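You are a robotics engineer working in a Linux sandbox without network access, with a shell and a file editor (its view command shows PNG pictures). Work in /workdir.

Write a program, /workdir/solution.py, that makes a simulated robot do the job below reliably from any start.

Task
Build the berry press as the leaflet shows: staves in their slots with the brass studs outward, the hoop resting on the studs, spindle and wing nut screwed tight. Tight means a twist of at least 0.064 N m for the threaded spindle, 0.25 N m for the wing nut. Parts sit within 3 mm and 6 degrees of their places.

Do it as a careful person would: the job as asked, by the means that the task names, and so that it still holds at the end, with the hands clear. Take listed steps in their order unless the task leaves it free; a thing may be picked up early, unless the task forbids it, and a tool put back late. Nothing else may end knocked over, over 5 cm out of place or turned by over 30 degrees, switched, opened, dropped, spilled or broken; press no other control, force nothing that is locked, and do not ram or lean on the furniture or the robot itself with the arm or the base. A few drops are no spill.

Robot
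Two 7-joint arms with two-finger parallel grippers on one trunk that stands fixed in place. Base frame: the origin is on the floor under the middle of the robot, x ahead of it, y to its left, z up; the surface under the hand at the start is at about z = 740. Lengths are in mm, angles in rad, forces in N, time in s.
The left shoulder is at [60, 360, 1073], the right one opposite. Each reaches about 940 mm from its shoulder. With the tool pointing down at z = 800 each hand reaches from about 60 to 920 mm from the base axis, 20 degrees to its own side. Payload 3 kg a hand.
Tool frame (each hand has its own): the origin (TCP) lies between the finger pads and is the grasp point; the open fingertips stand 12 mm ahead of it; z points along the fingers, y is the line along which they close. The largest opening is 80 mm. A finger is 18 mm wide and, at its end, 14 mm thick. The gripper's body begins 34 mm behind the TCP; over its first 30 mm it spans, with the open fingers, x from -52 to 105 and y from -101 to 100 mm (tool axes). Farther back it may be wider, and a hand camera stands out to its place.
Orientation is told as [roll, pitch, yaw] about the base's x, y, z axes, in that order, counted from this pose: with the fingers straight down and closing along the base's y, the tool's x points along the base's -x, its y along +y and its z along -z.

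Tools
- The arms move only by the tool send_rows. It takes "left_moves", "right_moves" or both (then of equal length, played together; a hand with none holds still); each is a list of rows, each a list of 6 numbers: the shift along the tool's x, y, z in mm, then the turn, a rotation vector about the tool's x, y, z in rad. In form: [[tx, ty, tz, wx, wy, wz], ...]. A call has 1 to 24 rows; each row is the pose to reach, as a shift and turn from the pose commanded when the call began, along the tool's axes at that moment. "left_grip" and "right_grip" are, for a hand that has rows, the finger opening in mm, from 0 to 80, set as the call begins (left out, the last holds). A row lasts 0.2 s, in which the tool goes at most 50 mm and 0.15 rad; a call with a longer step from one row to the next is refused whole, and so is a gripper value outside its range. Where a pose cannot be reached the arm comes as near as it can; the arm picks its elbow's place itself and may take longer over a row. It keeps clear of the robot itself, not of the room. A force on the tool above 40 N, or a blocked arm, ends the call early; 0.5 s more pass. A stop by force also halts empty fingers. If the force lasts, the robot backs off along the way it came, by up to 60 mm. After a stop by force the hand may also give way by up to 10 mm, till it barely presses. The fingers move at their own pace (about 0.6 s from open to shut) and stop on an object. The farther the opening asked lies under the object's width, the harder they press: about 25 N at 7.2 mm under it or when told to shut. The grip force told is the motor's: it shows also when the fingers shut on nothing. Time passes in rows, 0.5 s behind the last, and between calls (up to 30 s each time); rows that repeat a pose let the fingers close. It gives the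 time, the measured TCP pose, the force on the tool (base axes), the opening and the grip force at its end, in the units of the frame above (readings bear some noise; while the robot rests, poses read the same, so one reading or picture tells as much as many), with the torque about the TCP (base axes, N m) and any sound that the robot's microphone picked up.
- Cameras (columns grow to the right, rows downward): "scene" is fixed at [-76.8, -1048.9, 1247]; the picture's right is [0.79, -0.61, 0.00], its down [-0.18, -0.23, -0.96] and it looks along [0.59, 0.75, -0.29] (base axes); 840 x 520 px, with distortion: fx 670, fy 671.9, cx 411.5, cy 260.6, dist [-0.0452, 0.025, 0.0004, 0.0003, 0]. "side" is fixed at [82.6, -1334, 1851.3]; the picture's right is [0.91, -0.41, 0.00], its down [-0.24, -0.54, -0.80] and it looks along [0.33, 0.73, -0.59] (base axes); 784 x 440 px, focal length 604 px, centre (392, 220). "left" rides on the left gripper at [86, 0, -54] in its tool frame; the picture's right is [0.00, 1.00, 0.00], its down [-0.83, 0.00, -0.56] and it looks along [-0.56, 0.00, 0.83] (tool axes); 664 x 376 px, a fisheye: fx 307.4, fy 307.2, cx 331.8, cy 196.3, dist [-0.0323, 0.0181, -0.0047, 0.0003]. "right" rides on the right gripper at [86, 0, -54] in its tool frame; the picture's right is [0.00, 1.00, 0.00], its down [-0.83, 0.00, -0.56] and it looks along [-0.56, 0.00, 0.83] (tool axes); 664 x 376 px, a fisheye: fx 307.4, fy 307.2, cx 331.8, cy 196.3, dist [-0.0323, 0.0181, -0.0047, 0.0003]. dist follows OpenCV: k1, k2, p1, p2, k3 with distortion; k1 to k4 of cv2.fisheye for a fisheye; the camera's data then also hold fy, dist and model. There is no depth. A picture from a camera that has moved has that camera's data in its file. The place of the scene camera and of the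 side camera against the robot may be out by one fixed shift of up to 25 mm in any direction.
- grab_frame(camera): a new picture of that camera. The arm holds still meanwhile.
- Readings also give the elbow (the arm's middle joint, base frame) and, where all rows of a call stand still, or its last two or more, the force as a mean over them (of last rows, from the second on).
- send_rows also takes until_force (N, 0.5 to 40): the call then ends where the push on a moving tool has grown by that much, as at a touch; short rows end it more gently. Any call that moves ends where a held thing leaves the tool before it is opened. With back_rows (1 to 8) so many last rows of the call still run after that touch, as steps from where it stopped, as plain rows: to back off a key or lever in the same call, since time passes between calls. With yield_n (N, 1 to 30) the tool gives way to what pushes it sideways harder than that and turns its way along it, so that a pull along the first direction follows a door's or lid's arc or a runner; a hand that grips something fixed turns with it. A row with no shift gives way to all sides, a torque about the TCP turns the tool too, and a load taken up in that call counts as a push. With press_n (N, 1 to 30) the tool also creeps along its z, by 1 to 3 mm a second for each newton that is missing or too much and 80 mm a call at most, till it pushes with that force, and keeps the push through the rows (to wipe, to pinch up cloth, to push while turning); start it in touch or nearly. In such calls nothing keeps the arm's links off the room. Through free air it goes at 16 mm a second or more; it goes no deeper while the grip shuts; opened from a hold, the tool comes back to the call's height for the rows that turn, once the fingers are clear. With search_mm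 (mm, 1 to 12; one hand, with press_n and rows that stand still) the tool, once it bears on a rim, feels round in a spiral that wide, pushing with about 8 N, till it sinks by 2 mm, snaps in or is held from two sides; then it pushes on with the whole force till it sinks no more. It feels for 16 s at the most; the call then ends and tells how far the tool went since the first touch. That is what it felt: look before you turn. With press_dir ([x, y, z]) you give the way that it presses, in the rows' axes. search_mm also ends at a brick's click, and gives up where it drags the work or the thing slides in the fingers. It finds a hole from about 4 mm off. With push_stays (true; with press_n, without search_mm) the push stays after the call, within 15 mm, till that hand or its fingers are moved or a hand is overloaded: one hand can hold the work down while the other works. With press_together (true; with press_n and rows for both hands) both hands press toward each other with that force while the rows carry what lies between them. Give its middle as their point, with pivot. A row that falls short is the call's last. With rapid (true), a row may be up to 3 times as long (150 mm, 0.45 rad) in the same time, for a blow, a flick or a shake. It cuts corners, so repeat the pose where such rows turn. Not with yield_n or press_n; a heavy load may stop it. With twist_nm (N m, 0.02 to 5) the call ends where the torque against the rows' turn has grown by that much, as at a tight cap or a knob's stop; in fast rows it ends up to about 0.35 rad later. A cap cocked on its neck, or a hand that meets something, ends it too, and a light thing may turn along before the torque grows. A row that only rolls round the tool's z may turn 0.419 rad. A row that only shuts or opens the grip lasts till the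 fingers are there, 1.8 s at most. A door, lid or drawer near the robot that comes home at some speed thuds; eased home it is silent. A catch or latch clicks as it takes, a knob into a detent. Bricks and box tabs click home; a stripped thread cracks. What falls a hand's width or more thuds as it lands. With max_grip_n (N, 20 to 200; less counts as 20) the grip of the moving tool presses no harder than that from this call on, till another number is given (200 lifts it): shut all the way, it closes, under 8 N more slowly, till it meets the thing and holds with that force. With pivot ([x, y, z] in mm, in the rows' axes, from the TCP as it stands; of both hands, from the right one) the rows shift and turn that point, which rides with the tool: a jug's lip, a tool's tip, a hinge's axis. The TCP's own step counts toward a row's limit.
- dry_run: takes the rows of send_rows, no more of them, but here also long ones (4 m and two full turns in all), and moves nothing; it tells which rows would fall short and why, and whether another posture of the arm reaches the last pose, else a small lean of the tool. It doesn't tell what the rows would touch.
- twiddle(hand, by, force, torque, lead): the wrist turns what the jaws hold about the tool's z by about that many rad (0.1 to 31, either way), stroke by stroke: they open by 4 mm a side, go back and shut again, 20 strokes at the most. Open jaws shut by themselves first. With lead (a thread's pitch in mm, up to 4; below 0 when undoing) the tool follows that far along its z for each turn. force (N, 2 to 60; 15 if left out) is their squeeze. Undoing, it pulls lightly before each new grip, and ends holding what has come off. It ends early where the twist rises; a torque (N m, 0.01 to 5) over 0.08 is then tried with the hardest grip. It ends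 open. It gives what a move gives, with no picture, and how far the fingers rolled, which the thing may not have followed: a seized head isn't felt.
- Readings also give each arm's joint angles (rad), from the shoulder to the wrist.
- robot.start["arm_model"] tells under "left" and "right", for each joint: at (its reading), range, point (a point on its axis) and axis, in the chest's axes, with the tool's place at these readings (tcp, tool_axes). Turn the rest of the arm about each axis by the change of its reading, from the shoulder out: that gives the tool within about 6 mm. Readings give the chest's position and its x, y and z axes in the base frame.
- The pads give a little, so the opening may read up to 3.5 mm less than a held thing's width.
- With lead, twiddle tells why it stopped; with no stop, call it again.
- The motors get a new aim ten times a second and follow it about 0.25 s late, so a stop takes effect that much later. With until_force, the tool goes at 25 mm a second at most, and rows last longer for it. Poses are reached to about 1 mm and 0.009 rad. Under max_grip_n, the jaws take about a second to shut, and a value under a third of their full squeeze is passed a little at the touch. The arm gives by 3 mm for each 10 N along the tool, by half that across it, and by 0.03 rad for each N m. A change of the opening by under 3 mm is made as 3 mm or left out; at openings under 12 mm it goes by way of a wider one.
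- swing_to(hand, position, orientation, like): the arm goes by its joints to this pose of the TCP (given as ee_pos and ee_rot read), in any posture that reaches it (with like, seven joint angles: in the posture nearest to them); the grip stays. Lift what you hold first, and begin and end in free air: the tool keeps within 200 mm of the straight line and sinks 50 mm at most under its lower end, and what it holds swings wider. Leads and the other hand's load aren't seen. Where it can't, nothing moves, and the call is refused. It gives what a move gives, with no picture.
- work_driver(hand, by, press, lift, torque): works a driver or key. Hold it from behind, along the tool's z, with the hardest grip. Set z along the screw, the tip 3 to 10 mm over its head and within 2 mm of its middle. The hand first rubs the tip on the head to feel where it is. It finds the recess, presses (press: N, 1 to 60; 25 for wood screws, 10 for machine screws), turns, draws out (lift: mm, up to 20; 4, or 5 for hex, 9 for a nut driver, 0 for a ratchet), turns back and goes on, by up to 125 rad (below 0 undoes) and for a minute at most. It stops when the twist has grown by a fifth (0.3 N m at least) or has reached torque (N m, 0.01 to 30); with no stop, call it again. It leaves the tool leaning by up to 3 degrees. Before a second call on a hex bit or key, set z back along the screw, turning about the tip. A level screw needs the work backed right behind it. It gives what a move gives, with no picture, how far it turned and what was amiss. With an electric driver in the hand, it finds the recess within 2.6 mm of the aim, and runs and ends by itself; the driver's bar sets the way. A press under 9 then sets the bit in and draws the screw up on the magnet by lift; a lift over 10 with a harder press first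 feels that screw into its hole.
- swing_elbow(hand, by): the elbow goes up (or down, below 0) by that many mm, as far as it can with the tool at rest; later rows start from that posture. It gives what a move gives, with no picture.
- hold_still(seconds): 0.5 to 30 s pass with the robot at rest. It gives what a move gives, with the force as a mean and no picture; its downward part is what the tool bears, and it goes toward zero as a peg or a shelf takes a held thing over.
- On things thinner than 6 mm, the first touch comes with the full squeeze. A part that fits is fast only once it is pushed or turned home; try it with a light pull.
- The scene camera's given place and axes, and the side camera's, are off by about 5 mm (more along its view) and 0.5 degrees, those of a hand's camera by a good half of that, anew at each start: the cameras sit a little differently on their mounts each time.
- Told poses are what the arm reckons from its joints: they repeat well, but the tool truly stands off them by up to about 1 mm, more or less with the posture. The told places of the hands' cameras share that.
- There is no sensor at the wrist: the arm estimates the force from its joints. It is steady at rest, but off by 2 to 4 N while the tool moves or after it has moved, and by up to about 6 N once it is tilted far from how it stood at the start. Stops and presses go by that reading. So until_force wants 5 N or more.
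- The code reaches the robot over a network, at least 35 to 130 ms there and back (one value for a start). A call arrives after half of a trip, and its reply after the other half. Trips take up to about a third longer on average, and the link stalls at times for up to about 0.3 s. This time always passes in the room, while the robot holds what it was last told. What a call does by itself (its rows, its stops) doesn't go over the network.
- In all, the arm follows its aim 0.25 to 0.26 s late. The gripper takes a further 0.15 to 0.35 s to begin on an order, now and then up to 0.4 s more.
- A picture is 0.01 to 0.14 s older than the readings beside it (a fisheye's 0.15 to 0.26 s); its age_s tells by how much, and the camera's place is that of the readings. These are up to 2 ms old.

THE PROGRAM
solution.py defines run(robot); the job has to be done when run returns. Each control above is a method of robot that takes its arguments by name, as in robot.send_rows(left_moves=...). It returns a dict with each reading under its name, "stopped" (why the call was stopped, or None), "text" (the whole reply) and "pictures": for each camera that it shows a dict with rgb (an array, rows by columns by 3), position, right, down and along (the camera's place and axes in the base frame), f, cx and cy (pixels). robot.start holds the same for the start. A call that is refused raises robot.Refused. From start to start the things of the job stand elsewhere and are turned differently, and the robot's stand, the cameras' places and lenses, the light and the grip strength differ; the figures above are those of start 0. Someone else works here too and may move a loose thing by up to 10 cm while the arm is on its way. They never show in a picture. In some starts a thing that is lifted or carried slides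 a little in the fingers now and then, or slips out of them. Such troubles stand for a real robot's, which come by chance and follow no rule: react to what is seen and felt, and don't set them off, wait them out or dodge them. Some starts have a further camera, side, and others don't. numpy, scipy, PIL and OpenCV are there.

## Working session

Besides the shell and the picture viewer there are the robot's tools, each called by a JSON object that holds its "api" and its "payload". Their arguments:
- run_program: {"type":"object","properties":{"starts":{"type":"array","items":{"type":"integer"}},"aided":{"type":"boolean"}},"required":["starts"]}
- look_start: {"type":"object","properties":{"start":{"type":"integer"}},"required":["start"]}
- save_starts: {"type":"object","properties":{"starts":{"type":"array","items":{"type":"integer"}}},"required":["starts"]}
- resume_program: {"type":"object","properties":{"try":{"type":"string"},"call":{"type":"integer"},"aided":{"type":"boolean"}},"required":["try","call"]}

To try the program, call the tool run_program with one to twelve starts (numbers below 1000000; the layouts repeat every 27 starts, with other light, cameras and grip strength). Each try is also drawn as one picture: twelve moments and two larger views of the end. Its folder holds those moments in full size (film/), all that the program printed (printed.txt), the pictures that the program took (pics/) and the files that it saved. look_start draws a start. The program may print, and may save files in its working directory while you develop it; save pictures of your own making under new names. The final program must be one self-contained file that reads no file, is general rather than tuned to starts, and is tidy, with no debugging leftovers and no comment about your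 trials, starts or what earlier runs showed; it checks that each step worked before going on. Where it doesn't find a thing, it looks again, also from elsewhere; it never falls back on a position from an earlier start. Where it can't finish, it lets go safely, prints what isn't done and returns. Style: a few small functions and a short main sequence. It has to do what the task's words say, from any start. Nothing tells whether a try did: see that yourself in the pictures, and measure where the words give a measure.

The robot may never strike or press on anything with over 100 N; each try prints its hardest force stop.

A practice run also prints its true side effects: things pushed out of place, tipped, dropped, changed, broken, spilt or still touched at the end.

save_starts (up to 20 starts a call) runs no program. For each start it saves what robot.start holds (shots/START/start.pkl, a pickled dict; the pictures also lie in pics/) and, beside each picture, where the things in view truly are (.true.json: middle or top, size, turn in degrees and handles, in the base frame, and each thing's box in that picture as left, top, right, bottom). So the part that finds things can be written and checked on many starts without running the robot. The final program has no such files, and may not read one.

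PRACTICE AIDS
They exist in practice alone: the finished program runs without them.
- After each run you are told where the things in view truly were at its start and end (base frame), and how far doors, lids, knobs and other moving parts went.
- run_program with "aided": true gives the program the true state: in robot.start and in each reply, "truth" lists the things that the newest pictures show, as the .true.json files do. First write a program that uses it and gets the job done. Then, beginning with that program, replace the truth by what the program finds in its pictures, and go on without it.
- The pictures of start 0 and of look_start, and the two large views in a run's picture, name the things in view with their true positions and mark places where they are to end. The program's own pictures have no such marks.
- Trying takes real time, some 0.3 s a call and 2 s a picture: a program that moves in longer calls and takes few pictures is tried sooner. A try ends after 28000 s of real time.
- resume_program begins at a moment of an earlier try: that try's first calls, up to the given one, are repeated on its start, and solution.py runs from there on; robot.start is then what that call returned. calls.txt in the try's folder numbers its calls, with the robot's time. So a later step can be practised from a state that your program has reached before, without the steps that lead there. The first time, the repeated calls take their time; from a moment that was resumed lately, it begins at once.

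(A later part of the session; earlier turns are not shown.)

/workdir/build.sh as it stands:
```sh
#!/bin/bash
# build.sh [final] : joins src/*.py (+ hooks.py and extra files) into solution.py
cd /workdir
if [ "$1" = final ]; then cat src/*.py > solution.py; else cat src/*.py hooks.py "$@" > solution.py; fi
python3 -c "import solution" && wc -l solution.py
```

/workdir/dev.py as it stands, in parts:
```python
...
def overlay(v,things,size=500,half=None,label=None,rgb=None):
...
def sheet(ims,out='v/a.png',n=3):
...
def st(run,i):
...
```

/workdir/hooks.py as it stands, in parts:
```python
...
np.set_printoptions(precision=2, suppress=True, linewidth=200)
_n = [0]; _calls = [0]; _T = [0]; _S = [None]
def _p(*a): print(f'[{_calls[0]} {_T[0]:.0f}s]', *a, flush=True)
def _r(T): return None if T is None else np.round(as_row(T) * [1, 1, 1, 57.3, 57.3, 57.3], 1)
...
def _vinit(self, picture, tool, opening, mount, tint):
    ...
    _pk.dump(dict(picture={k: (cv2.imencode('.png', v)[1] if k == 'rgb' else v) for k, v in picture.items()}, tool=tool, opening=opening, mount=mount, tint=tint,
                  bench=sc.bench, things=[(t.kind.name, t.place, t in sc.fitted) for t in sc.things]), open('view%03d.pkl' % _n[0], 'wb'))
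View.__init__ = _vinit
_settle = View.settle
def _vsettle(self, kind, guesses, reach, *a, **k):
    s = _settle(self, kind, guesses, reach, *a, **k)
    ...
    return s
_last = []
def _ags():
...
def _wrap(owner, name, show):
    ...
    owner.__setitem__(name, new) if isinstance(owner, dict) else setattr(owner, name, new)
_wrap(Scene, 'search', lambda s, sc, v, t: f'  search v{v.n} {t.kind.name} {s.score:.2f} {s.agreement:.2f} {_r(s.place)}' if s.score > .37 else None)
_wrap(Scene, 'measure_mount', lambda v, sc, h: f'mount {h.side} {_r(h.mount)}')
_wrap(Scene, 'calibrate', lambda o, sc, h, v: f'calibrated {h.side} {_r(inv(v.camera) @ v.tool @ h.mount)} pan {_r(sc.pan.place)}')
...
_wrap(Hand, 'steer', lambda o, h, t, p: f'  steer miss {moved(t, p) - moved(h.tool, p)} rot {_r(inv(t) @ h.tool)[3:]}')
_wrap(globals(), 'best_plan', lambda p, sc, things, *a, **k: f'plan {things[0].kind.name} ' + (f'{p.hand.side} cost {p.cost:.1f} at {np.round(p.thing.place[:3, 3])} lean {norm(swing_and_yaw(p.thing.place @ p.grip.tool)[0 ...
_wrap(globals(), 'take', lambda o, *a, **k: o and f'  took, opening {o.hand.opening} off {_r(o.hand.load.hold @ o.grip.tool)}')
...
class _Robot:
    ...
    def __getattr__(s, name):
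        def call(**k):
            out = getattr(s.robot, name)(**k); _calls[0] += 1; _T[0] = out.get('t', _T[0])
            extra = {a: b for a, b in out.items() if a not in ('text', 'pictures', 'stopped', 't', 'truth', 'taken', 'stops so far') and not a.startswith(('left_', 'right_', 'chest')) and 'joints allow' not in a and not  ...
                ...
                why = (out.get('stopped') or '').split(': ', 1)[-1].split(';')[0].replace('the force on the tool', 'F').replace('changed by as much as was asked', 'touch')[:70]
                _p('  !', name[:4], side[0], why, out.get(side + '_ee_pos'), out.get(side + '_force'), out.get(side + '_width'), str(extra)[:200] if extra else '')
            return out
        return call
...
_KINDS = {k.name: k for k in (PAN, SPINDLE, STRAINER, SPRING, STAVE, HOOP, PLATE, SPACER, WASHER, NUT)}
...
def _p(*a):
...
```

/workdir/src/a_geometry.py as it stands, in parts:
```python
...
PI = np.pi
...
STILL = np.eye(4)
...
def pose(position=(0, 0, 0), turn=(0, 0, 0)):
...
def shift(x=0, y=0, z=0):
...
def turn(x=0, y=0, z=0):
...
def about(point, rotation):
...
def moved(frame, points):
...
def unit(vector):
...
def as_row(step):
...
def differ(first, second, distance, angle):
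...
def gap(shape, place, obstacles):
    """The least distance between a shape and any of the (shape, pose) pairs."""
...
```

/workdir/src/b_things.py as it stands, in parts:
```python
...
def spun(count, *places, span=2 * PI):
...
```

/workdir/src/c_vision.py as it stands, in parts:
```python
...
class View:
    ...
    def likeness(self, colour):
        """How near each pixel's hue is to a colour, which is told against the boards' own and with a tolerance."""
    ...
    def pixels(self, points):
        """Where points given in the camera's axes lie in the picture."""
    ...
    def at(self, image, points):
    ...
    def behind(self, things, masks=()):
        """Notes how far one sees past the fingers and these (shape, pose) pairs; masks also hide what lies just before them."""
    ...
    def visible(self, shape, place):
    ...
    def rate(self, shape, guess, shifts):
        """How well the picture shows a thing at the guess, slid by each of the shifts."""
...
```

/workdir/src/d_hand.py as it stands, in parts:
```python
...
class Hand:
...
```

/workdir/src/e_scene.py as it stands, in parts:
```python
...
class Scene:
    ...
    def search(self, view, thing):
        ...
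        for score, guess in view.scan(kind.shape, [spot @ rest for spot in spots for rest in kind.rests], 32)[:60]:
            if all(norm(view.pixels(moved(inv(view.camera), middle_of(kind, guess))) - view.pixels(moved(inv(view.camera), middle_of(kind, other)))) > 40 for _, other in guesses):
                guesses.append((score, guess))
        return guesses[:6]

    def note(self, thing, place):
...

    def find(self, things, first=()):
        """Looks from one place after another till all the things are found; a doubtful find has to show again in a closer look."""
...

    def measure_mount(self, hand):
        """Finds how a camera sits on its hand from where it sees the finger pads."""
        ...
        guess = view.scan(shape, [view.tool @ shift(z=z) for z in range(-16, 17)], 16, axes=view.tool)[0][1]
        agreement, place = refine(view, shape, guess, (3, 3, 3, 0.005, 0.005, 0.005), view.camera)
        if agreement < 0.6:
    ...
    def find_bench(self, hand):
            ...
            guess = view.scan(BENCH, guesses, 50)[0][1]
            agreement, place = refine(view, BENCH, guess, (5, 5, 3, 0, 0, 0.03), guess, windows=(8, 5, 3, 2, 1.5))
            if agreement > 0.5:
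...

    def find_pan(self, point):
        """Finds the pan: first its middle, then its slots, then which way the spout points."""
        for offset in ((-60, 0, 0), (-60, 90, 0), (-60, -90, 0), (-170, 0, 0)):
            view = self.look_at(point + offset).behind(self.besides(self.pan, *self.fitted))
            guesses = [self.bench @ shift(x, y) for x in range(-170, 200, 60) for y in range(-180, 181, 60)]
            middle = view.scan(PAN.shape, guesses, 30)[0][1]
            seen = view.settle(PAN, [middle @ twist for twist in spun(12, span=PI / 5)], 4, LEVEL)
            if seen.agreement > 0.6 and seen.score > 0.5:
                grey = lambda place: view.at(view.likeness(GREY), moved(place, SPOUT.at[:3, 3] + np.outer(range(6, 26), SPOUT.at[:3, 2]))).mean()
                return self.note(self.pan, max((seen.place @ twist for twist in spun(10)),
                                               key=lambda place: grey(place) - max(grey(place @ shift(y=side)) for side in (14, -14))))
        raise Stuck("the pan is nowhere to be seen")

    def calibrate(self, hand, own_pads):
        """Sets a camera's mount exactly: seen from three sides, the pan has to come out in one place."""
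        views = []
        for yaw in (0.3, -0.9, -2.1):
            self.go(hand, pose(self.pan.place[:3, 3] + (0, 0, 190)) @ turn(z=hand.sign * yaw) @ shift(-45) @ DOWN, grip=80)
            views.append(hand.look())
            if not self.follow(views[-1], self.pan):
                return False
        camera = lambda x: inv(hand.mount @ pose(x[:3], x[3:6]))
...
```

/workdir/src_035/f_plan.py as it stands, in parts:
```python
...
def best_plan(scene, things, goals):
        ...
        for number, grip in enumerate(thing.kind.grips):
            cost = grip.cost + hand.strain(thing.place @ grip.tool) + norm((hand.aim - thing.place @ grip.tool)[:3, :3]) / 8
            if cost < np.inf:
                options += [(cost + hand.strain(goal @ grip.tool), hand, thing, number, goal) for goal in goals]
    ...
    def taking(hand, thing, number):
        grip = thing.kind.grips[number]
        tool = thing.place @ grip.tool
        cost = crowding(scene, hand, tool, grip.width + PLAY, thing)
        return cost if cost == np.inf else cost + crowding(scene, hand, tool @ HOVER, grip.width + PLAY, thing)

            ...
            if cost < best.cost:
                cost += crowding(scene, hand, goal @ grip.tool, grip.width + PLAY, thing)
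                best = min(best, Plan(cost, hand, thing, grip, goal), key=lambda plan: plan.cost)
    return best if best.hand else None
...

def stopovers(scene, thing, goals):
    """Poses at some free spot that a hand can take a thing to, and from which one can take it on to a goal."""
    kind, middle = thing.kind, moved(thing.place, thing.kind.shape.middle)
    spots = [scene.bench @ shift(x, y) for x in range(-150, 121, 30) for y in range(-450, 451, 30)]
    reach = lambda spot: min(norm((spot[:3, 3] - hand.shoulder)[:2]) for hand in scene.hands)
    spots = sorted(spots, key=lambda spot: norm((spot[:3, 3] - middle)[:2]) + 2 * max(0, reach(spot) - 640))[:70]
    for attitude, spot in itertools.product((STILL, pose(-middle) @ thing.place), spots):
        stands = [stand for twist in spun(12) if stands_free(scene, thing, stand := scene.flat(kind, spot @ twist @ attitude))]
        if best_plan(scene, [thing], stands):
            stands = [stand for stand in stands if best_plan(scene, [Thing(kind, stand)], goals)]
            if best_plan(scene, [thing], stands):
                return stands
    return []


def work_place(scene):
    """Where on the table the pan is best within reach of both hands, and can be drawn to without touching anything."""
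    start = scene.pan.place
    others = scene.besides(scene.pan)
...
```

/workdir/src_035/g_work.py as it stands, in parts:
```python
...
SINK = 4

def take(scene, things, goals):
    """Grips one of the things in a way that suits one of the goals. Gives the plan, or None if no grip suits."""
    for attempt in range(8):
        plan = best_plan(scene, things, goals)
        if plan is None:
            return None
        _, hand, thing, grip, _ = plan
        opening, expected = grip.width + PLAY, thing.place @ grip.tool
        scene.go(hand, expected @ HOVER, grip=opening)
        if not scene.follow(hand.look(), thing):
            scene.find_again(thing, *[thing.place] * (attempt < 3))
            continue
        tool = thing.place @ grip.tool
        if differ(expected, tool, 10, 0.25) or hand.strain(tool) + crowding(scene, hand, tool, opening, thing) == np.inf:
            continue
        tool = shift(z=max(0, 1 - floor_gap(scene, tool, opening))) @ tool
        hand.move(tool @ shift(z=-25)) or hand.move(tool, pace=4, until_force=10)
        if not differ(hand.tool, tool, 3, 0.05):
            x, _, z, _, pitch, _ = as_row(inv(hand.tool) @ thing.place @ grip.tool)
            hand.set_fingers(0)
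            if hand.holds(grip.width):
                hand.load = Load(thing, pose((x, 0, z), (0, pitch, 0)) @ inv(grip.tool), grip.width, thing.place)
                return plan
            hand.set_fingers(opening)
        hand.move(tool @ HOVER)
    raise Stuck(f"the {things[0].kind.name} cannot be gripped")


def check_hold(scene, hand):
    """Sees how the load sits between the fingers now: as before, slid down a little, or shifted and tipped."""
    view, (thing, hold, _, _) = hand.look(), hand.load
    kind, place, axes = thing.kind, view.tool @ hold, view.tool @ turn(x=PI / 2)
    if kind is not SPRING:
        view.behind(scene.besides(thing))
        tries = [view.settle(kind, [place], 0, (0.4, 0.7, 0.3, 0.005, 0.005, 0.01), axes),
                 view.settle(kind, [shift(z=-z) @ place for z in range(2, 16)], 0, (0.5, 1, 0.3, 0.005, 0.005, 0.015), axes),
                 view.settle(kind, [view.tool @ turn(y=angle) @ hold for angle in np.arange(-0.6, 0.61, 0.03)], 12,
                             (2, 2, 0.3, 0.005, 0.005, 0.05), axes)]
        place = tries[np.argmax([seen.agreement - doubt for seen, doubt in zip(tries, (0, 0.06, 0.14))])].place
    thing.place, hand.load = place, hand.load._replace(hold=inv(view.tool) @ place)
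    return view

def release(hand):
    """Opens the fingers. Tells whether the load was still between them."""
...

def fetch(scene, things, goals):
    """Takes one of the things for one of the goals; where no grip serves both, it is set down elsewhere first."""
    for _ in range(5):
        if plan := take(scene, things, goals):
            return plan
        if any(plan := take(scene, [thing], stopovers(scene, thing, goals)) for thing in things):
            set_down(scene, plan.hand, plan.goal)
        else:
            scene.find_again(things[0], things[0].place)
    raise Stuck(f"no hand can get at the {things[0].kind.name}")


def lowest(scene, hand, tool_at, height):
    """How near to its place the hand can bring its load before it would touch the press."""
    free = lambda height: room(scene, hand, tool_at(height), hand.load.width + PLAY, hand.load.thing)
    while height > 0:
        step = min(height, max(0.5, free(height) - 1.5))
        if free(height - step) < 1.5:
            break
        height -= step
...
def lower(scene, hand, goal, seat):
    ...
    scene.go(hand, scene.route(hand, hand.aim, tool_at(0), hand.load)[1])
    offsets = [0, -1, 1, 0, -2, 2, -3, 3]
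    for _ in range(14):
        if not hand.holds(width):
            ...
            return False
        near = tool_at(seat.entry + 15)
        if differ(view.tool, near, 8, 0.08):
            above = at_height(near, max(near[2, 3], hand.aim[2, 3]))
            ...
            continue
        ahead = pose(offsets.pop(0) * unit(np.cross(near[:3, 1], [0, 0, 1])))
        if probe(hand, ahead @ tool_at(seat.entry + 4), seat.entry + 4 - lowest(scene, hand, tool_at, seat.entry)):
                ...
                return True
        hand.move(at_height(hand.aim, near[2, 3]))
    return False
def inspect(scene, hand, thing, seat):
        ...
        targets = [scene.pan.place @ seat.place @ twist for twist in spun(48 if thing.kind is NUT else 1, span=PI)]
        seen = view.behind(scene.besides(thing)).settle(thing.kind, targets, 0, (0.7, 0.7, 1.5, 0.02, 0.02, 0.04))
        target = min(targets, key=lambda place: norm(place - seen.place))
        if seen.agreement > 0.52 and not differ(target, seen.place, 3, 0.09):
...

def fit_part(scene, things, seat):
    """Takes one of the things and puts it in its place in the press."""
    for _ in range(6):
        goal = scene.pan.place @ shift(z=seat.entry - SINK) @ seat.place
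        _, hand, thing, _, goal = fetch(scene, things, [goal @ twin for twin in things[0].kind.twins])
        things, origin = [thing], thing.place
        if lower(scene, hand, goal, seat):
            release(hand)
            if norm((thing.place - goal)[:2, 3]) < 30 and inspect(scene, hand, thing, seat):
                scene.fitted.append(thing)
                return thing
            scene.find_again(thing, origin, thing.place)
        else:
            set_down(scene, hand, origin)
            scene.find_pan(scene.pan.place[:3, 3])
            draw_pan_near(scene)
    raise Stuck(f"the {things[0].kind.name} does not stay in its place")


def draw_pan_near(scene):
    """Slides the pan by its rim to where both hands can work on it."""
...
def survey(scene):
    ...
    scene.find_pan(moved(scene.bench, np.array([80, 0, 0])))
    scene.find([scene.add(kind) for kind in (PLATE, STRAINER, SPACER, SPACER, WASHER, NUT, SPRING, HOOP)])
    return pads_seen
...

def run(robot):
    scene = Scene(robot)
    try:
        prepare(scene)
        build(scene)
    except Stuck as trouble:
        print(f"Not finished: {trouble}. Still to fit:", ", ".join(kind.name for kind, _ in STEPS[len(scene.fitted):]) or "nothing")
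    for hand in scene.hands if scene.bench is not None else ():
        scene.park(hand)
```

View /workdir/v/a.png

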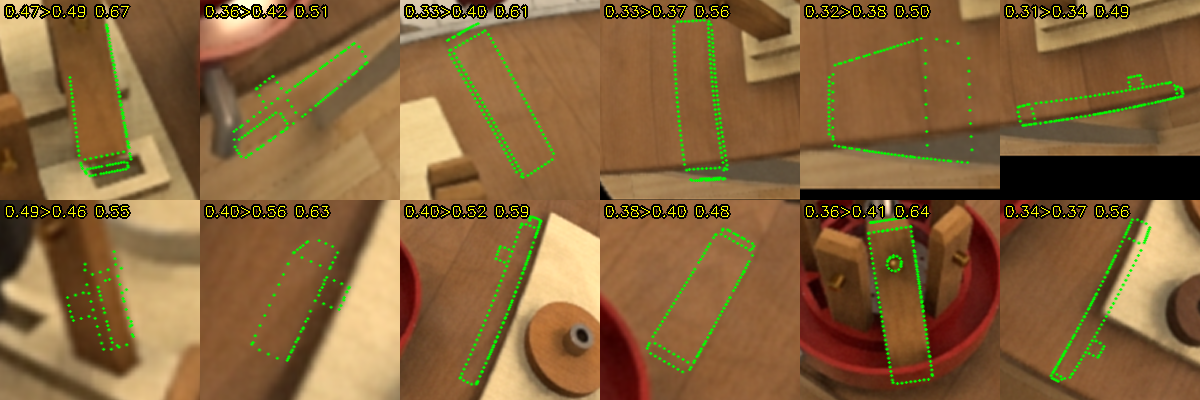

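```bash
cd /workdir && cat > /tmp/e3.py <<'EOF'
from sub import *
sub('src/e_scene.py','''        return guesses[:6]
''','''        return [self.locate(view, kind, self.grounded(view, kind, guess), 7) for _, guess in guesses[:5]]
''')
sub('src/e_scene.py','''            if all(norm(view.pixels(moved(inv(view.camera), middle_of(kind, guess))) - view.pixels(moved(inv(view.camera), middle_of(kind, other)))) > 40 for _, other in guesses):''',
'''            if sum(norm(middle_of(kind, guess) - middle_of(kind, other)) < 50 for _, other in guesses) < 3:''')
cut('src/e_scene.py','    def find(self','    def measure_mount(','''    def verify(self, thing, view, seen):
        """Looks at a doubtful find from two more sides, and notes it if it shows there too."""
        views = [view] + [self.declutter(self.look_at(middle_of(thing.kind, seen.place) + (0, side, 0), 215)) for side in (70, -70)]
        seen = triangulate([view.behind(self.around(thing)) for view in views], thing.kind, seen.place)
        if convinces(thing.kind, seen) and seen.score > 0.36 and gap(thing.kind.shape, seen.place, self.besides(thing)) > -5:
            self.note(thing, seen.place)

    def find(self, things, spots):
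        """Looks at one spot after another till all the things are found. Tells which are still missing."""
        tried = []
        for spot in spots:
            missing = [thing for thing in things if thing.place is None]
            view = missing and self.declutter(self.look_at(spot))
            for thing in missing:
                found = [seen for seen in self.search(view, thing)
                         if not any(kind is thing.kind and norm(middle_of(kind, seen.place) - middle) < 15 for kind, middle in tried)]
                seen = max(found, key=merit, default=Sighting(0, 0, None))
                if seen.score > 0.52 and seen.agreement > 0.53 and not thing.trail:
                    self.note(thing, seen.place)
                elif seen.score > 0.38 and seen.agreement > 0.42:
                    tried.append((thing.kind, middle_of(thing.kind, seen.place)))
                    self.verify(thing, view, seen)
        return [thing for thing in things if thing.place is None]

    def find_all(self, things):
        if missing := self.find(things, [moved(self.bench, np.array([x, y, 0])) for x, y in SURVEY]):
            raise Stuck(f"the {missing[0].kind.name} is nowhere to be seen")

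    def find_again(self, thing, *places):
        """For a thing that does not show where it should: looks along its trail, which begins at the likeliest place."""
        if thing is self.pan:
            return self.find_pan(thing.place[:3, 3])
        thing.place, thing.trail = places[0], [middle_of(thing.kind, place) for place in places]
        if not self.follow(self.look_at(thing.trail[0], 200), thing):
            thing.place = None
            self.find([thing], thing.trail)

''')
sub('src/e_scene.py','''        agreement, place = refine(view, shape, guess, (3, 3, 3, 0.005, 0.005, 0.005), view.camera)''','''        agreement, place = refine([view], shape, guess, (3, 3, 3, 0.005, 0.005, 0.005), view.camera)''')
sub('src/e_scene.py','''refine(view, BENCH, guess, (5, 5, 3, 0, 0, 0.03), guess, windows''','''refine([view], BENCH, guess, (5, 5, 3, 0, 0, 0.03), windows''')
cut('src/e_scene.py','    def find_pan(','    def calibrate(','''    def find_pan(self, point):
        """Finds the pan: first its middle, then its slots, then which way the spout points."""
        spout = SPOUT.at[:3, 3] + np.outer(range(6, 26), SPOUT.at[:3, 2])
        for offset in ((-60, 0, 0), (-60, 90, 0), (-60, -90, 0), (-170, 0, 0)):
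            view = self.look_at(point + offset)
            if self.fitted and self.follow(view, self.pan):
                return
            guesses = [self.bench @ shift(x, y) for x in range(-170, 200, 60) for y in range(-180, 181, 60)]
            middle = view.behind(self.besides(self.pan, *self.fitted)).scan(PAN.shape, guesses, 30)[0][1]
            score, _, place = view.settle(PAN.shape, [middle @ twist for twist in spun(12, span=PI / 5)], 4, LEVEL)
            grey = lambda place: view.at(view.likeness(GREY), moved(place, spout)).mean()
            unturned = lambda place: place[:3, 0] @ self.pan.place[:3, 0] if self.fitted else 0
            place = max((place @ twist for twist in spun(10)),
                        key=lambda place: grey(place) - max(grey(place @ shift(y=side)) for side in (14, -14)) + unturned(place))
            contents = [(thing.kind.shape, place @ inv(self.pan.place) @ thing.place) for thing in self.fitted]
            agreement, place = refine([view.behind(self.besides(self.pan, *self.fitted) + contents)], PAN.shape, place, LEVEL)
            if agreement > 0.6 and score > (0.3 if self.fitted else 0.5):
                return self.note(self.pan, place)
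        raise Stuck("the pan is nowhere to be seen")

''')
# plan
sub('src/f_plan.py','''            cost = grip.cost + hand.strain(thing.place @ grip.tool) + norm((hand.aim - thing.place @ grip.tool)[:3, :3]) / 8
''','''            tool = thing.place @ grip.tool
            cost = grip.cost + hand.strain(tool) + norm((hand.aim - tool)[:3, :3]) / 8 + 5 * sum(not differ(tool, miss, 8, 0.2) for miss in thing.misses)
''')
sub('src/f_plan.py','''                cost += crowding(scene, hand, goal @ grip.tool, grip.width + PLAY, thing)
''','''                tools = hand.path(thing.place @ grip.tool, goal @ grip.tool, 25) if thing is scene.pan else [goal @ grip.tool]
                cost += max(crowding(scene, hand, tool, grip.width + PLAY, thing) for tool in tools)
''')
cut('src/f_plan.py','def stopovers(','def work_place(','''def stopovers(scene, thing, goals):
    """Poses at some free spot that a hand can take a thing to, and from which one can take it on to a goal, or else stand it up."""
    kind, middle = thing.kind, middle_of(thing.kind, thing.place)
    if not best_plan(scene, [thing], [about(middle, (0, 0, angle)) @ shift(z=150) @ thing.place for angle in around(4)]):
        return []
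    spots = [scene.bench @ shift(x, y) for x in range(-150, 121, 30) for y in range(-450, 451, 30)]
    reach = lambda spot: min(norm((spot[:3, 3] - hand.shoulder)[:2]) for hand in scene.hands)
    spots = sorted(spots, key=lambda spot: norm((spot[:3, 3] - middle)[:2]) + 2 * max(0, reach(spot) - 640))[:70]
    free = lambda spot, attitude: [stand for twist in spun(12) if stands_free(scene, thing, stand := scene.flat(kind, spot @ twist @ attitude))]
    for (attitude, onward), spot in itertools.product([(STILL, goals), *itertools.product([pose(-middle) @ thing.place], (goals, None))], spots):
        if best_plan(scene, [thing], stands := free(spot, attitude)):
            stands = [stand for stand in stands if best_plan(scene, [Thing(kind, stand)], onward or free(spot, STILL))]
            if best_plan(scene, [thing], stands):
                return stands
    return []


''')
# work
cut('src/g_work.py','def take(','def release(','''def take(scene, things, goals):
    """Grips one of the things in a way that suits one of the goals. Gives the plan, or None if no grip suits."""
    for _ in range(8):
        plan = best_plan(scene, [thing for thing in things if thing.place is not None], goals)
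        if plan is None:
            return None
        _, hand, thing, grip, _ = plan
        opening, expected = grip.width + PLAY, thing.place @ grip.tool
        scene.go(hand, expected @ HOVER, grip=opening)
        if not scene.follow(hand.look(), thing):
            thing.misses.append(expected)
            scene.find_again(thing, thing.place)
            continue
        tool = thing.place @ grip.tool
        if differ(expected, tool, 10, 0.25) or hand.strain(tool) + crowding(scene, hand, tool, opening, thing) == np.inf:
            continue
        tool = shift(z=max(0, 1 - floor_gap(scene, tool, opening))) @ tool
        hand.move(tool @ shift(z=-25)) or hand.move(tool, pace=4, until_force=10)
        if not differ(hand.tool, tool, 3, 0.05):
            x, _, z, _, pitch, _ = as_row(inv(hand.tool) @ thing.place @ grip.tool)
            hand.set_fingers(0)
            if hand.holds(grip.width):
                hand.load = Load(thing, pose((x, 0, z), (0, pitch, 0)) @ inv(grip.tool), grip.width, thing.place)
                return plan
            hand.set_fingers(opening)
        thing.misses.append(tool)
        hand.move(tool @ HOVER)
    return None


def check_hold(scene, hand):
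    """Sees how the load sits between the fingers now: as before, slid down a little, or shifted and tipped."""
    view, (thing, hold, _, _) = hand.look().behind(scene.besides(hand.load.thing)), hand.load
    shape, place, axes = thing.kind.shape, view.tool @ hold, view.tool @ turn(x=PI / 2)
    if thing.kind is not SPRING and len(view.visible(shape, inv(view.camera) @ place)) >= 12:
        tries = [view.settle(shape, [place], 0, (0.4, 0.7, 0.3, 0.005, 0.005, 0.01), axes),
                 view.settle(shape, [shift(z=-z) @ place for z in range(2, 16)], 0, (0.5, 1, 0.3, 0.005, 0.005, 0.015), axes),
                 view.settle(shape, [view.tool @ turn(y=angle) @ hold for angle in np.arange(-0.6, 0.61, 0.03)], 12,
                             (2, 2, 0.3, 0.005, 0.005, 0.05), axes)]
        place = tries[np.argmax([seen.agreement - doubt for seen, doubt in zip(tries, (0, 0.06, 0.14))])].place
    thing.place, hand.load = place, hand.load._replace(hold=inv(view.tool) @ place)
    return view


''')
cut('src/g_work.py','def fetch(','def lowest(','''def fetch(scene, things, goals):
    """Takes one of the things for one of the goals; where no grip serves both, it is set down elsewhere first."""
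    for _ in range(7):
        known = [thing for thing in things if thing.place is not None]
        astray = [thing for thing in known if norm((thing.place - scene.pan.place)[:2, 3]) < 90]
        for choice in astray, known:
            if plan := take(scene, choice, goals):
                return plan
            if any(plan := thing.place is not None and take(scene, [thing], stopovers(scene, thing, goals)) for thing in choice):
                set_down(scene, plan.hand, plan.goal)
                break
        else:
            for thing in known:
                scene.find_again(thing, thing.place)
            scene.find_all(things)
    raise Stuck(f"no hand can get at the {things[0].kind.name}")


''')
sub('src/g_work.py','''    offsets = [0, -1, 1, 0, -2, 2, -3, 3]
''','''    offsets = [(0, 0), (-1, 0), (1, 0), (0, 0), (-2, 0), (2, 0), (0, -1), (0, 1), (-3, 0), (3, 0)]
''')
sub('src/g_work.py','for _ in range(14):','for _ in range(16):')
sub('src/g_work.py','near = tool_at(seat.entry + 15)\n        if differ(view.tool, near, 8, 0.08):','near = tool_at(seat.entry + 9)\n        if differ(view.tool, near, 6, 0.08):')
cut('src/g_work.py','        ahead = pose(offsets.pop(0)','        hand.move(at_height(hand.aim, near','''        aside = pose(np.dot(offsets.pop(0), [unit(np.cross(near[:3, 1], [0, 0, 1])), near[:3, 1]]))
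        if probe(hand, aside @ tool_at(seat.entry + 4), seat.entry + 4 - lowest(scene, hand, tool_at, seat.entry)):
            if thing.kind is not STAVE or not hand.holds(width):
                return True
            check_hold(scene, hand)
            if norm((thing.place - scene.pan.place @ seat.place)[:2, 3]) < 4.5:
                return True
''')
sub('src/g_work.py','''        seen = view.behind(scene.besides(thing)).settle(thing.kind, targets, 0, (0.7, 0.7, 1.5, 0.02, 0.02, 0.04))
''','''        seen = view.behind(scene.besides(thing)).settle(thing.kind.shape, targets, 0, (0.7, 0.7, 1.5, 0.02, 0.02, 0.04))
        seen = way_round([view], thing.kind, seen)
''')
cut('src/g_work.py','def fit_part(','def draw_pan_near(','''def fit_part(scene, things, seat):
    """Takes one of the things and puts it in its place in the press."""
    for _ in range(7):
        goal = scene.pan.place @ shift(z=seat.entry - SINK) @ seat.place
        _, hand, thing, _, goal = fetch(scene, things, [goal @ twin for twin in things[0].kind.twins])
        origin = thing.place
        if not lower(scene, hand, goal, seat):
            set_down(scene, hand, origin)
            scene.find_pan(scene.pan.place[:3, 3])
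            draw_pan_near(scene)
            continue
        held = release(hand)
        if norm((thing.place - goal)[:2, 3]) < 30 and inspect(scene, hand, thing, seat):
            scene.fitted.append(thing)
            return thing
        scene.find_again(thing, *[origin] * (not held), thing.place)
    raise Stuck(f"the {things[0].kind.name} does not stay in its place")


''')
sub('src/g_work.py','scene.find([scene.add(kind) for','scene.find_all([scene.add(kind) for')
cut('src/g_work.py','def run(robot):',None,'''def run(robot):
    scene = Scene(robot)
    try:
        prepare(scene)
        build(scene)
    except (Stuck, robot.Refused) as trouble:
        left = collections.Counter(kind.name for kind, _ in STEPS[len(scene.fitted):])
        print(f"Not finished: {trouble}. Still to fit:", ", ".join(f"{count} x {name}" for name, count in left.items()) or "nothing")
    for hand in scene.hands if scene.bench is not None else ():
        if hand.load:
            set_down(scene, hand, hand.load.origin)
        scene.park(hand)
''')
# hooks
cut('hooks.py','def _vsettle','_last = []','''def _vsettle(self, shape, guesses, reach, *a, **k):
    s = _settle(self, shape, guesses, reach, *a, **k)
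    if reach != 7: _pk.dump((self.n, [n for n, kd in _KINDS.items() if kd.shape is shape][0], s.place, s.agreement, reach), open('fits.pkl', 'ab')); _last.append('%.2f' % s.agreement)
    return s
''')
cut('hooks.py',"_wrap(Scene, 'search'","_wrap(Scene, 'measure_mount'",'''_wrap(Scene, 'search', lambda ss, sc, v, t: ss and (s := max(ss, key=merit)).score > .33 and f'  search v{v.n} {t.kind.name} {s.score:.2f} {s.agreement:.2f} {_r(s.place)}')
_wrap(globals(), 'triangulate', lambda s, vs, kind, g: f'  TRIANGULATE v{[v.n for v in vs]} {kind.name} {s.score:.2f} {s.agreement:.2f} {np.round(middle_of(kind, s.place))} axis {s.place[:3, 2]}')
_wrap(globals(), 'way_round', lambda s, vs, kind, old: s is not old and f'  OTHER WAY ROUND v{vs[0].n} {old.agreement:.2f}>{s.agreement:.2f}')
''')
sub('hooks.py',"f'plan {things[0].kind.name} ' +","things and f'plan {things[0].kind.name} ' +")
sub('hooks.py',"""str(extra)[:200] if extra else '')
""","""str(extra)[:200] if extra else '', out['stopped'][:250] if '40' in str(out.get('stopped'))[:120] and 'until_force' not in k else '')
""")
EOF
PYTHONPATH=/workdir python3 /tmp/e3.py && ./build.sh && timeout 560 python3 t14.py 0 6 8 16 20 24 26 2>&1 | cut -c1-260
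```

```text
1403 solution.py
0 [-115.   36.] pan r1/0.0 spin r1/0.2 stra r0/0.8 spri r4/0.5 r3 r3 r3 l2 l2 r8 r8 l7 l7 l6 hoop l0/0.0 pres r0/0.0 spac r1/0.2 wash r0/0.0 4s
6 [-115.   36.] pan r3/0.0 spin r1/0.2 stra r1/0.8 spri r5/0.5 r3 r4 l5 l2 l2 l10 l10 l8 l7 l8 hoop l1/0.0 pres r0/0.0 spac r1/0.2 wash r0/0.0 4s
8 [-115.   36.] pan r0/0.0 spin r1/0.2 stra r1/0.8 spri r0/0.0 r3 r3 r3 l2 l2 r8 r8 r9 l7 l6 hoop l6/0.2 pres r0/0.0 spac r1/0.2 wash r0/0.0 3s
16 [-115.   36.] pan r0/0.0 spin r1/0.2 stra r1/0.8 spri r13/0.5 l3 r3 r3 l2 l2 l9 r9 l7 l7 l6 hoop l1/0.0 pres r0/0.0 spac r1/0.2 wash r0/0.0 3s
20 [-115.   24.] pan l0/0.0 spin r1/0.2 stra r1/0.8 spri r3/0.5 l3 l8 l4 l2 l2 l9 l11 l8 l8 l8 hoop l1/0.0 pres l0/0.0 spac r2/0.2 wash r1/0.0 4s
24 [-115.   36.] pan r0/0.0 spin r1/0.2 stra r0/0.8 spri r0/0.0 r3 r3 r3 l3 l2 r8 r8 r9 l7 l6 hoop l7/0.2 pres r1/0.2 spac r1/0.2 wash r0/0.0 5s
26 [-115.   36.] pan r0/0.0 spin r2/0.2 stra r0/0.8 spri r3/0.5 r3 r3 r3 l2 l0 r8 r8 r10 l6 l8 hoop l1/0.0 pres r0/0.2 spac r1/0.2 wash r0/0.0 5s
```

```bash
cd /workdir && python3 - <<'EOF'
from sub import *
sub('hooks.py',"_T[0] = out.get('t', _T[0])","_T[0] = out.get('t', _T[0]); _TR[0] = out.get('truth', _TR[0])")
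sub('hooks.py',"_S = [None]","_S = [None]; _TR = [None]")
sub('hooks.py',"bench=sc.bench, things=[(t.kind.name, t.place, t in sc.fitted)","truth=_TR[0], bench=sc.bench, things=[(t.kind.name, t.place, t in sc.fitted)")
EOF
cat > drop.py <<'EOF'
import random
def run(robot):
    scene = Scene(robot); rnd = random.Random(int(robot.start['left_ee_pos'][0] * 10))
    prepare(scene)
    spots = [moved(scene.bench, np.array([x, y, 0])) for x, y in SURVEY]
    _p('REFS', [scene.look_at(spot).n for spot in spots])
    m = rnd.choice([0, 0, 0, 4, 7]); full = STEPS[:]
    STEPS[m:] = []
    try:
        build(scene)
        STEPS[:] = full
        for kind in [SPINDLE, STRAINER, SPRING] * (m == 0) + [STAVE] * (4 if m < 5 else 3) + [HOOP, PLATE, SPACER, WASHER, NUT]:
            seat = [s for k, s in STEPS[m:] if k is kind][0]
            thing = rnd.choice([t for t in scene.things if t.kind is kind and t not in scene.fitted and t.place is not None])
            goal = scene.pan.place @ shift(z=seat.entry - SINK) @ seat.place
            _S[0].find_again = lambda t, *a: setattr(t, 'place', None)
            plan = take(scene, [thing], [goal @ twin for twin in kind.twins])
            if not plan: continue
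            hand, origin = plan.hand, thing.place
            up, across, _ = scene.route(hand, hand.aim, plan.goal @ plan.grip.tool, hand.load)
            if rnd.random() < 0.88: hand.move(shift(z=rnd.uniform(20, min(150, up[2, 3] - hand.aim[2, 3]))) @ hand.aim)
            else:
                rows = hand.path(up, across); hand.move(up); hand.send(rows[:rnd.randint(1, len(rows))])
            loss = hand.tool @ hand.load.hold
            hand.set_fingers(80); hand.load = None; thing.place = None
            p = middle_of(kind, origin)
            views = [scene.look_at(p, 200), scene.look_at(middle_of(kind, loss)), scene.look_at(p + (0, 70, 0), 215), scene.look_at(p - (0, 70, 0), 215),
                     scene.look_at(min(spots, key=lambda s: norm(s - p)))]
            _p('DROP', kind.name, scene.things.index(thing), [v.n for v in views], np.round((loss - origin)[:3, 3]))
            _pk.dump((kind.name, scene.things.index(thing), [v.n for v in views], origin, loss), open('drops.pkl', 'ab'))
    except Stuck as trouble:
        print(trouble)
EOF
./build.sh drop.py
```

```text
1435 solution.py
```

{"api": "run_program", "payload": {"starts": [200], "aided": true}}

```text
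start 200: the program crashed; ended at 465 s after 222 calls; force stops 0; side effects: none; picture: runs/036_start200/film.png
truly, at the start (base frame, mm): berry press pan middle [832.0, -51.0, 767.0], turned -100.0 degrees; oak stave middle [622.0, 316.0, 800.0], turned -91.0 degrees; oak stave middle [621.0, 264.0, 800.0], turned -91.0 degrees; oak stave middle [621.0, 212.0, 800.0], turned -91.0 degrees; oak stave middle [620.0, 160.0, 800.0], turned -91.0 degrees; oak stave middle [619.0, 108.0, 800.0], turned -91.0 degrees; oak stave middle [682.0, 315.0, 800.0], turned -91.0 degrees; oak stave middle [681.0, 263.0, 800.0], turned -91.0 degrees; oak stave middle [681.0, 211.0, 800.0], turned -91.0 degrees; oak stave middle [680.0, 159.0, 800.0], turned -91.0 degrees; oak stave middle [679.0, 107.0, 800.0], turned -91.0 degrees; steel hoop middle [807.0, 209.0, 758.0], turned -91.0 degrees; strainer disc middle [881.0, -219.0, 761.0], turned -90.0 degrees; return spring middle [679.0, -500.0, 751.0], turned 0.0 degrees; pressure plate middle [653.0, -195.0, 765.0], turned -89.0 degrees; dark spacer middle [834.0, -340.0, 758.0], turned -91.0 degrees
truly, at the end (base frame, mm): berry press pan middle [611.0, -21.0, 767.0], turned -96.0 degrees; oak stave middle [622.0, 316.0, 800.0], turned -91.0 degrees; oak stave middle [621.0, 264.0, 800.0], turned -91.0 degrees; oak stave middle [621.0, 212.0, 800.0], turned -91.0 degrees; oak stave middle [620.0, 160.0, 800.0], turned -91.0 degrees; oak stave middle [619.0, 108.0, 800.0], turned -91.0 degrees; oak stave middle [682.0, 315.0, 800.0], turned -91.0 degrees; oak stave middle [681.0, 263.0, 800.0], turned -91.0 degrees; oak stave middle [681.0, 211.0, 800.0], turned -91.0 degrees; oak stave middle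 [680.0, 159.0, 800.0], turned -91.0 degrees; oak stave middle [679.0, 107.0, 800.0], turned -91.0 degrees; steel hoop middle [807.0, 209.0, 758.0], turned -91.0 degrees; strainer disc middle [627.0, -23.0, 785.0], turned -143.0 degrees; return spring middle [679.0, -500.0, 751.0], turned 0.0 degrees; pressure plate middle [653.0, -195.0, 765.0], turned -89.0 degrees; dark spacer middle [834.0, -339.0, 758.0], turned -91.0 degrees
Traceback (most recent call last):
  File "solution.py", line 1413, in run
    build(scene)
    ~~~~~^^^^^^^
  File "solution.py", line 1293, in build
    thing = fit_part(scene, [thing for thing in scene.things if thing.kind is kind and thing not in scene.fitted], seat)
  File "solution.py", line 1387, in fit_part
    _save(scene); _p('=== %s' % things[0].kind.name); out = _fit_part(scene, things, *a, **k); _save(scene); return out
                                                            ~~~~~~~~~^^^^^^^^^^^^^^^^^^^^^^^^
  File "solution.py", line 1170, in fit_part
    _, hand, thing, _, goal = fetch(scene, things, [goal @ twin for twin in things[0].kind.twins])
                              ~~~~~^^^^^^^^^^^^^^^^^^^^^^^^^^^^^^^^^^^^^^^^^^^^^^^^^^^^^^^^^^^^^^^
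  File "solution.py", line 1091, in fetch
    scene.find_again(thing, thing.place)
    ~~~~~~~~~~~~~~~~^^^^^^^^^^^^^^^^^^^^
  File "solution.py", line 1338, in new
    out = old(*a, **k); text = show(out, *a, **k)
  File "solution.py", line 833, in find_again
    thing.place, thing.trail = places[0], [middle_of(thing.kind, place) for place in places]
                                           ~~~~~~~~~^^^^^^^^^^^^^^^^^^^
  File "solution.py", line 626, in middle_of
    return moved(place, kind.shape.middle)
  File "solution.py", line 39, in moved
    return points @ frame[:3, :3].T + frame[:3, 3]
                    ~~~~~^^^^^^^^
TypeError: 'NoneType' object is not subscriptable
```

```bash
cd /workdir && grep -v "steer\|follow.*pan" runs/036_start200/log.txt | cut -c1-190 | awk 'NR<34 || /spring/' | head -70
```

```text
[4 8s] mount left [ 86.3  -1.3 -53.  -26.9 -26.7  87.2]
[6 10s] mount right [ 85.4   2.5 -54.7 -26.8 -26.8  87.1]
[9 15s] bench [742.1 -54.6 737.5   0.    0.   -0.7] tint [1.59 1.   0.4 ]
[13 25s] bench [742.1 -57.3 738.8   0.    0.   -1. ] tint [1.56 1.   0.39]
[18 35s] pan [847.9 -55.2 738.8   0.    0.  169.4]
[22 40s]   search v6 pressure plate 0.74 0.93 [ 652.6 -195.7  748.5    0.     0.     1.9]
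[22 40s]   search v6 strainer disc 0.60 0.69 [ 880.8 -220.8  748.2    0.     0.     2.1]
[22 40s]   search v6 spacer 0.74 0.88 [ 833.1 -341.7  748.8    0.     0.    -1. ]
[22 40s]   search v6 spacer 0.65 0.90 [ 775.8 -450.3  748.5    0.     0.    -8. ]
[22 40s]   search v6 washer 0.61 0.66 [ 641.8 -418.9  757.9    0.     0.    -0.8]
[22 40s]   search v6 wing nut 0.60 0.78 [ 579.3 -326.   741.3   -1.5  -13.     4.7]
[22 40s]   search v6 spring 0.42 0.54 [ 677.3 -534.9  749.9  -68.6   69.7   68.6]
[30 70s]   TRIANGULATE v[6, 7, 8] spring 0.44 0.49 [ 664. -502.  773.] axis [-0.37  0.67  0.64]
[39 92s]   search v10 hoop 0.57 0.58 [806.2 210.3 748.    0.    0.   -0.9]
[39 92s] plan pan right cost 0.4 at [848. -55. 739.] lean 0.00>0.00 wound 0.5>0.3
[47 109s]   took, opening 3.9 off [-0.9  0.   0.4  0.  -0.  -0. ]
[53 120s] pan [627.1 -23.6 738.4   0.    0.  174.1]
[66 141s] calibrated left [ 0.6 -0.3  0.1 -0.2 -0.2  0.1] pan [626.8 -22.6 739.    0.    0.  174.2]
[79 162s] calibrated right [-0.4 -0.2  0.1 -0.1  0.2 -0. ] pan [626.9 -23.2 739.3   0.    0.  174.1]
[122 220s] REFS [19, 20, 21, 22, 23, 24, 25, 26, 27, 28]
[122 220s] === spindle (cpu 42 wall 295)
[122 220s] plan spindle right cost 1.1 at [ 841. -419.  749.] lean 0.25>0.25 wound -0.3>-0.1
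[127 229s]   follow v29 spindle True 0.72 [ 844.  -416.2  748.9] tilt 0 d [ 3.1  2.8  0.1  0.   0.  -0. ]
[130 234s]   took, opening 11.7 off [ 0.9  0.  -1.  -0.   0.1 -0. ]
[134 240s]   hold v30 0.60/0.60/0.70 d [ 1.9 -0.5  0. ] [ 0.3  0.9 -0.1]
[138 247s]   hold v31 0.65/0.68/0.53 d [ 0.3  0.2 -0.1] [-0.1  0.1  0. ]
[138 247s]   lowest 0.0 of 4.1
[145 258s]   lowered True height -0.6
[149 262s]   INSPECT v32 True 0.97/0.65
[156 334s]   ! twid r  [627.0, -23.1, 918.1] [0.3, 0.1, -0.4] 19.5 {'fingers rolled': 18.5, 'strokes': 7} 
[157 369s]   ! twid r the twist at the wrist rose to the torque asked for [626.8, -22.8, 916.0] [-0.2, 0.0, -1.2] 19.5 {'fingers rolled': 5.794, 'strokes': 4} 
[161 373s]   INSPECT v33 True 0.97/0.80
[161 373s] === strainer disc (cpu 44 wall 549)
[184 416s] === spring (cpu 48 wall 633)
[184 416s] plan spring right cost 0.5 at [ 675. -521.  755.] lean 0.87>0.00 wound 0.1>0.1
[188 422s]   follow v38 spring True 0.41 [ 679.3 -520.4  751.5] tilt 46 d [ 1.5 -4.3 -3.8  8.4 -4.  -7.6]
[188 422s] plan spring right cost 0.1 at [ 679. -520.  752.] lean 0.80>0.00 wound 0.2>0.1
[192 426s]   follow v39 spring True 0.34 [ 678.4 -525.   748.6] tilt 46 d [-0.7  2.2 -5.1  6.9  0.4 -6.6]
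[197 434s] plan spring right cost 0.3 at [ 678. -525.  749.] lean 0.81>0.00 wound -0.2>0.1
[201 438s]   follow v40 spring True 0.33 [ 680.1 -521.9  745.4] tilt 40 d [ 4.3 -2.1 -0.1 -7.2 -6.4  7.6]
[206 446s] plan spring right cost 0.1 at [ 680. -522.  745.] lean 0.70>0.00 wound 0.3>0.1
[210 450s]   follow v41 spring True 0.39 [ 676.  -521.9  742.1] tilt 29 d [  3.1   3.9  -1.8   8.1 -11.  -11.9]
[210 450s] plan spring right cost 0.1 at [ 676. -522.  742.] lean 0.50>0.00 wound 0.5>0.1
[214 454s]   follow v42 spring False 0.37 [ 676.  -521.9  742.1] tilt 29 d [ 0.  0. -0.  0.  0.  0.]
[218 462s]   follow v43 spring False 0.40 [ 676.  -521.9  742.1] tilt 29 d [ 0.  0. -0.  0.  0.  0.]
[222 465s]   search v44 spring 0.37 0.50 [ 671.1 -527.2  749.9  -64.7   72.1   64.7]
[222 465s]   FOUND AGAIN spring None
```

```bash
cd /workdir && cat > t44.py <<'EOF'
from t40 import *
T=pose([679,-500,751.3])@turn(z=PI/2)@turn(y=PI/2)@shift(z=-28)
ims=[]
for i in (6,7,8,38,41,44):
    v,d=st('036_start200',i); sc=scene_at(d); v.behind([])
    a=v.rate(SPRING.shape,T,np.zeros((1,3)))[0]; s=v.settle(SPRING.shape,[T],6,LEVEL)
    print(i,a,s.score,s.agreement,np.round(middle_of(SPRING,s.place)))
    ims.append(overlay(v,[(SPRING.shape,T)],400,label=str(i)))
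sheet(ims,n=3)
EOF
python3 t44.py
```

```text
6 0.3791774318618847 0.43192263166968947 0.4990965254523485 [ 676. -506.  751.]
7 0.3341991973857956 0.388568880458017 0.5078779385983289 [ 677. -501.  751.]
8 0.3426735152316179 0.3634538673789818 0.3719446614120464 [ 672. -506.  751.]
38 0.45508480668307216 0.45508480668307216 0.4439938297017991 [ 679. -499.  751.]
41 0.36379843058414424 0.41591336443937055 0.44676139508579016 [ 679. -500.  751.]
44 0.2903165679025227 0.3775330419658586 0.41394030171357166 [ 676. -506.  751.]
```

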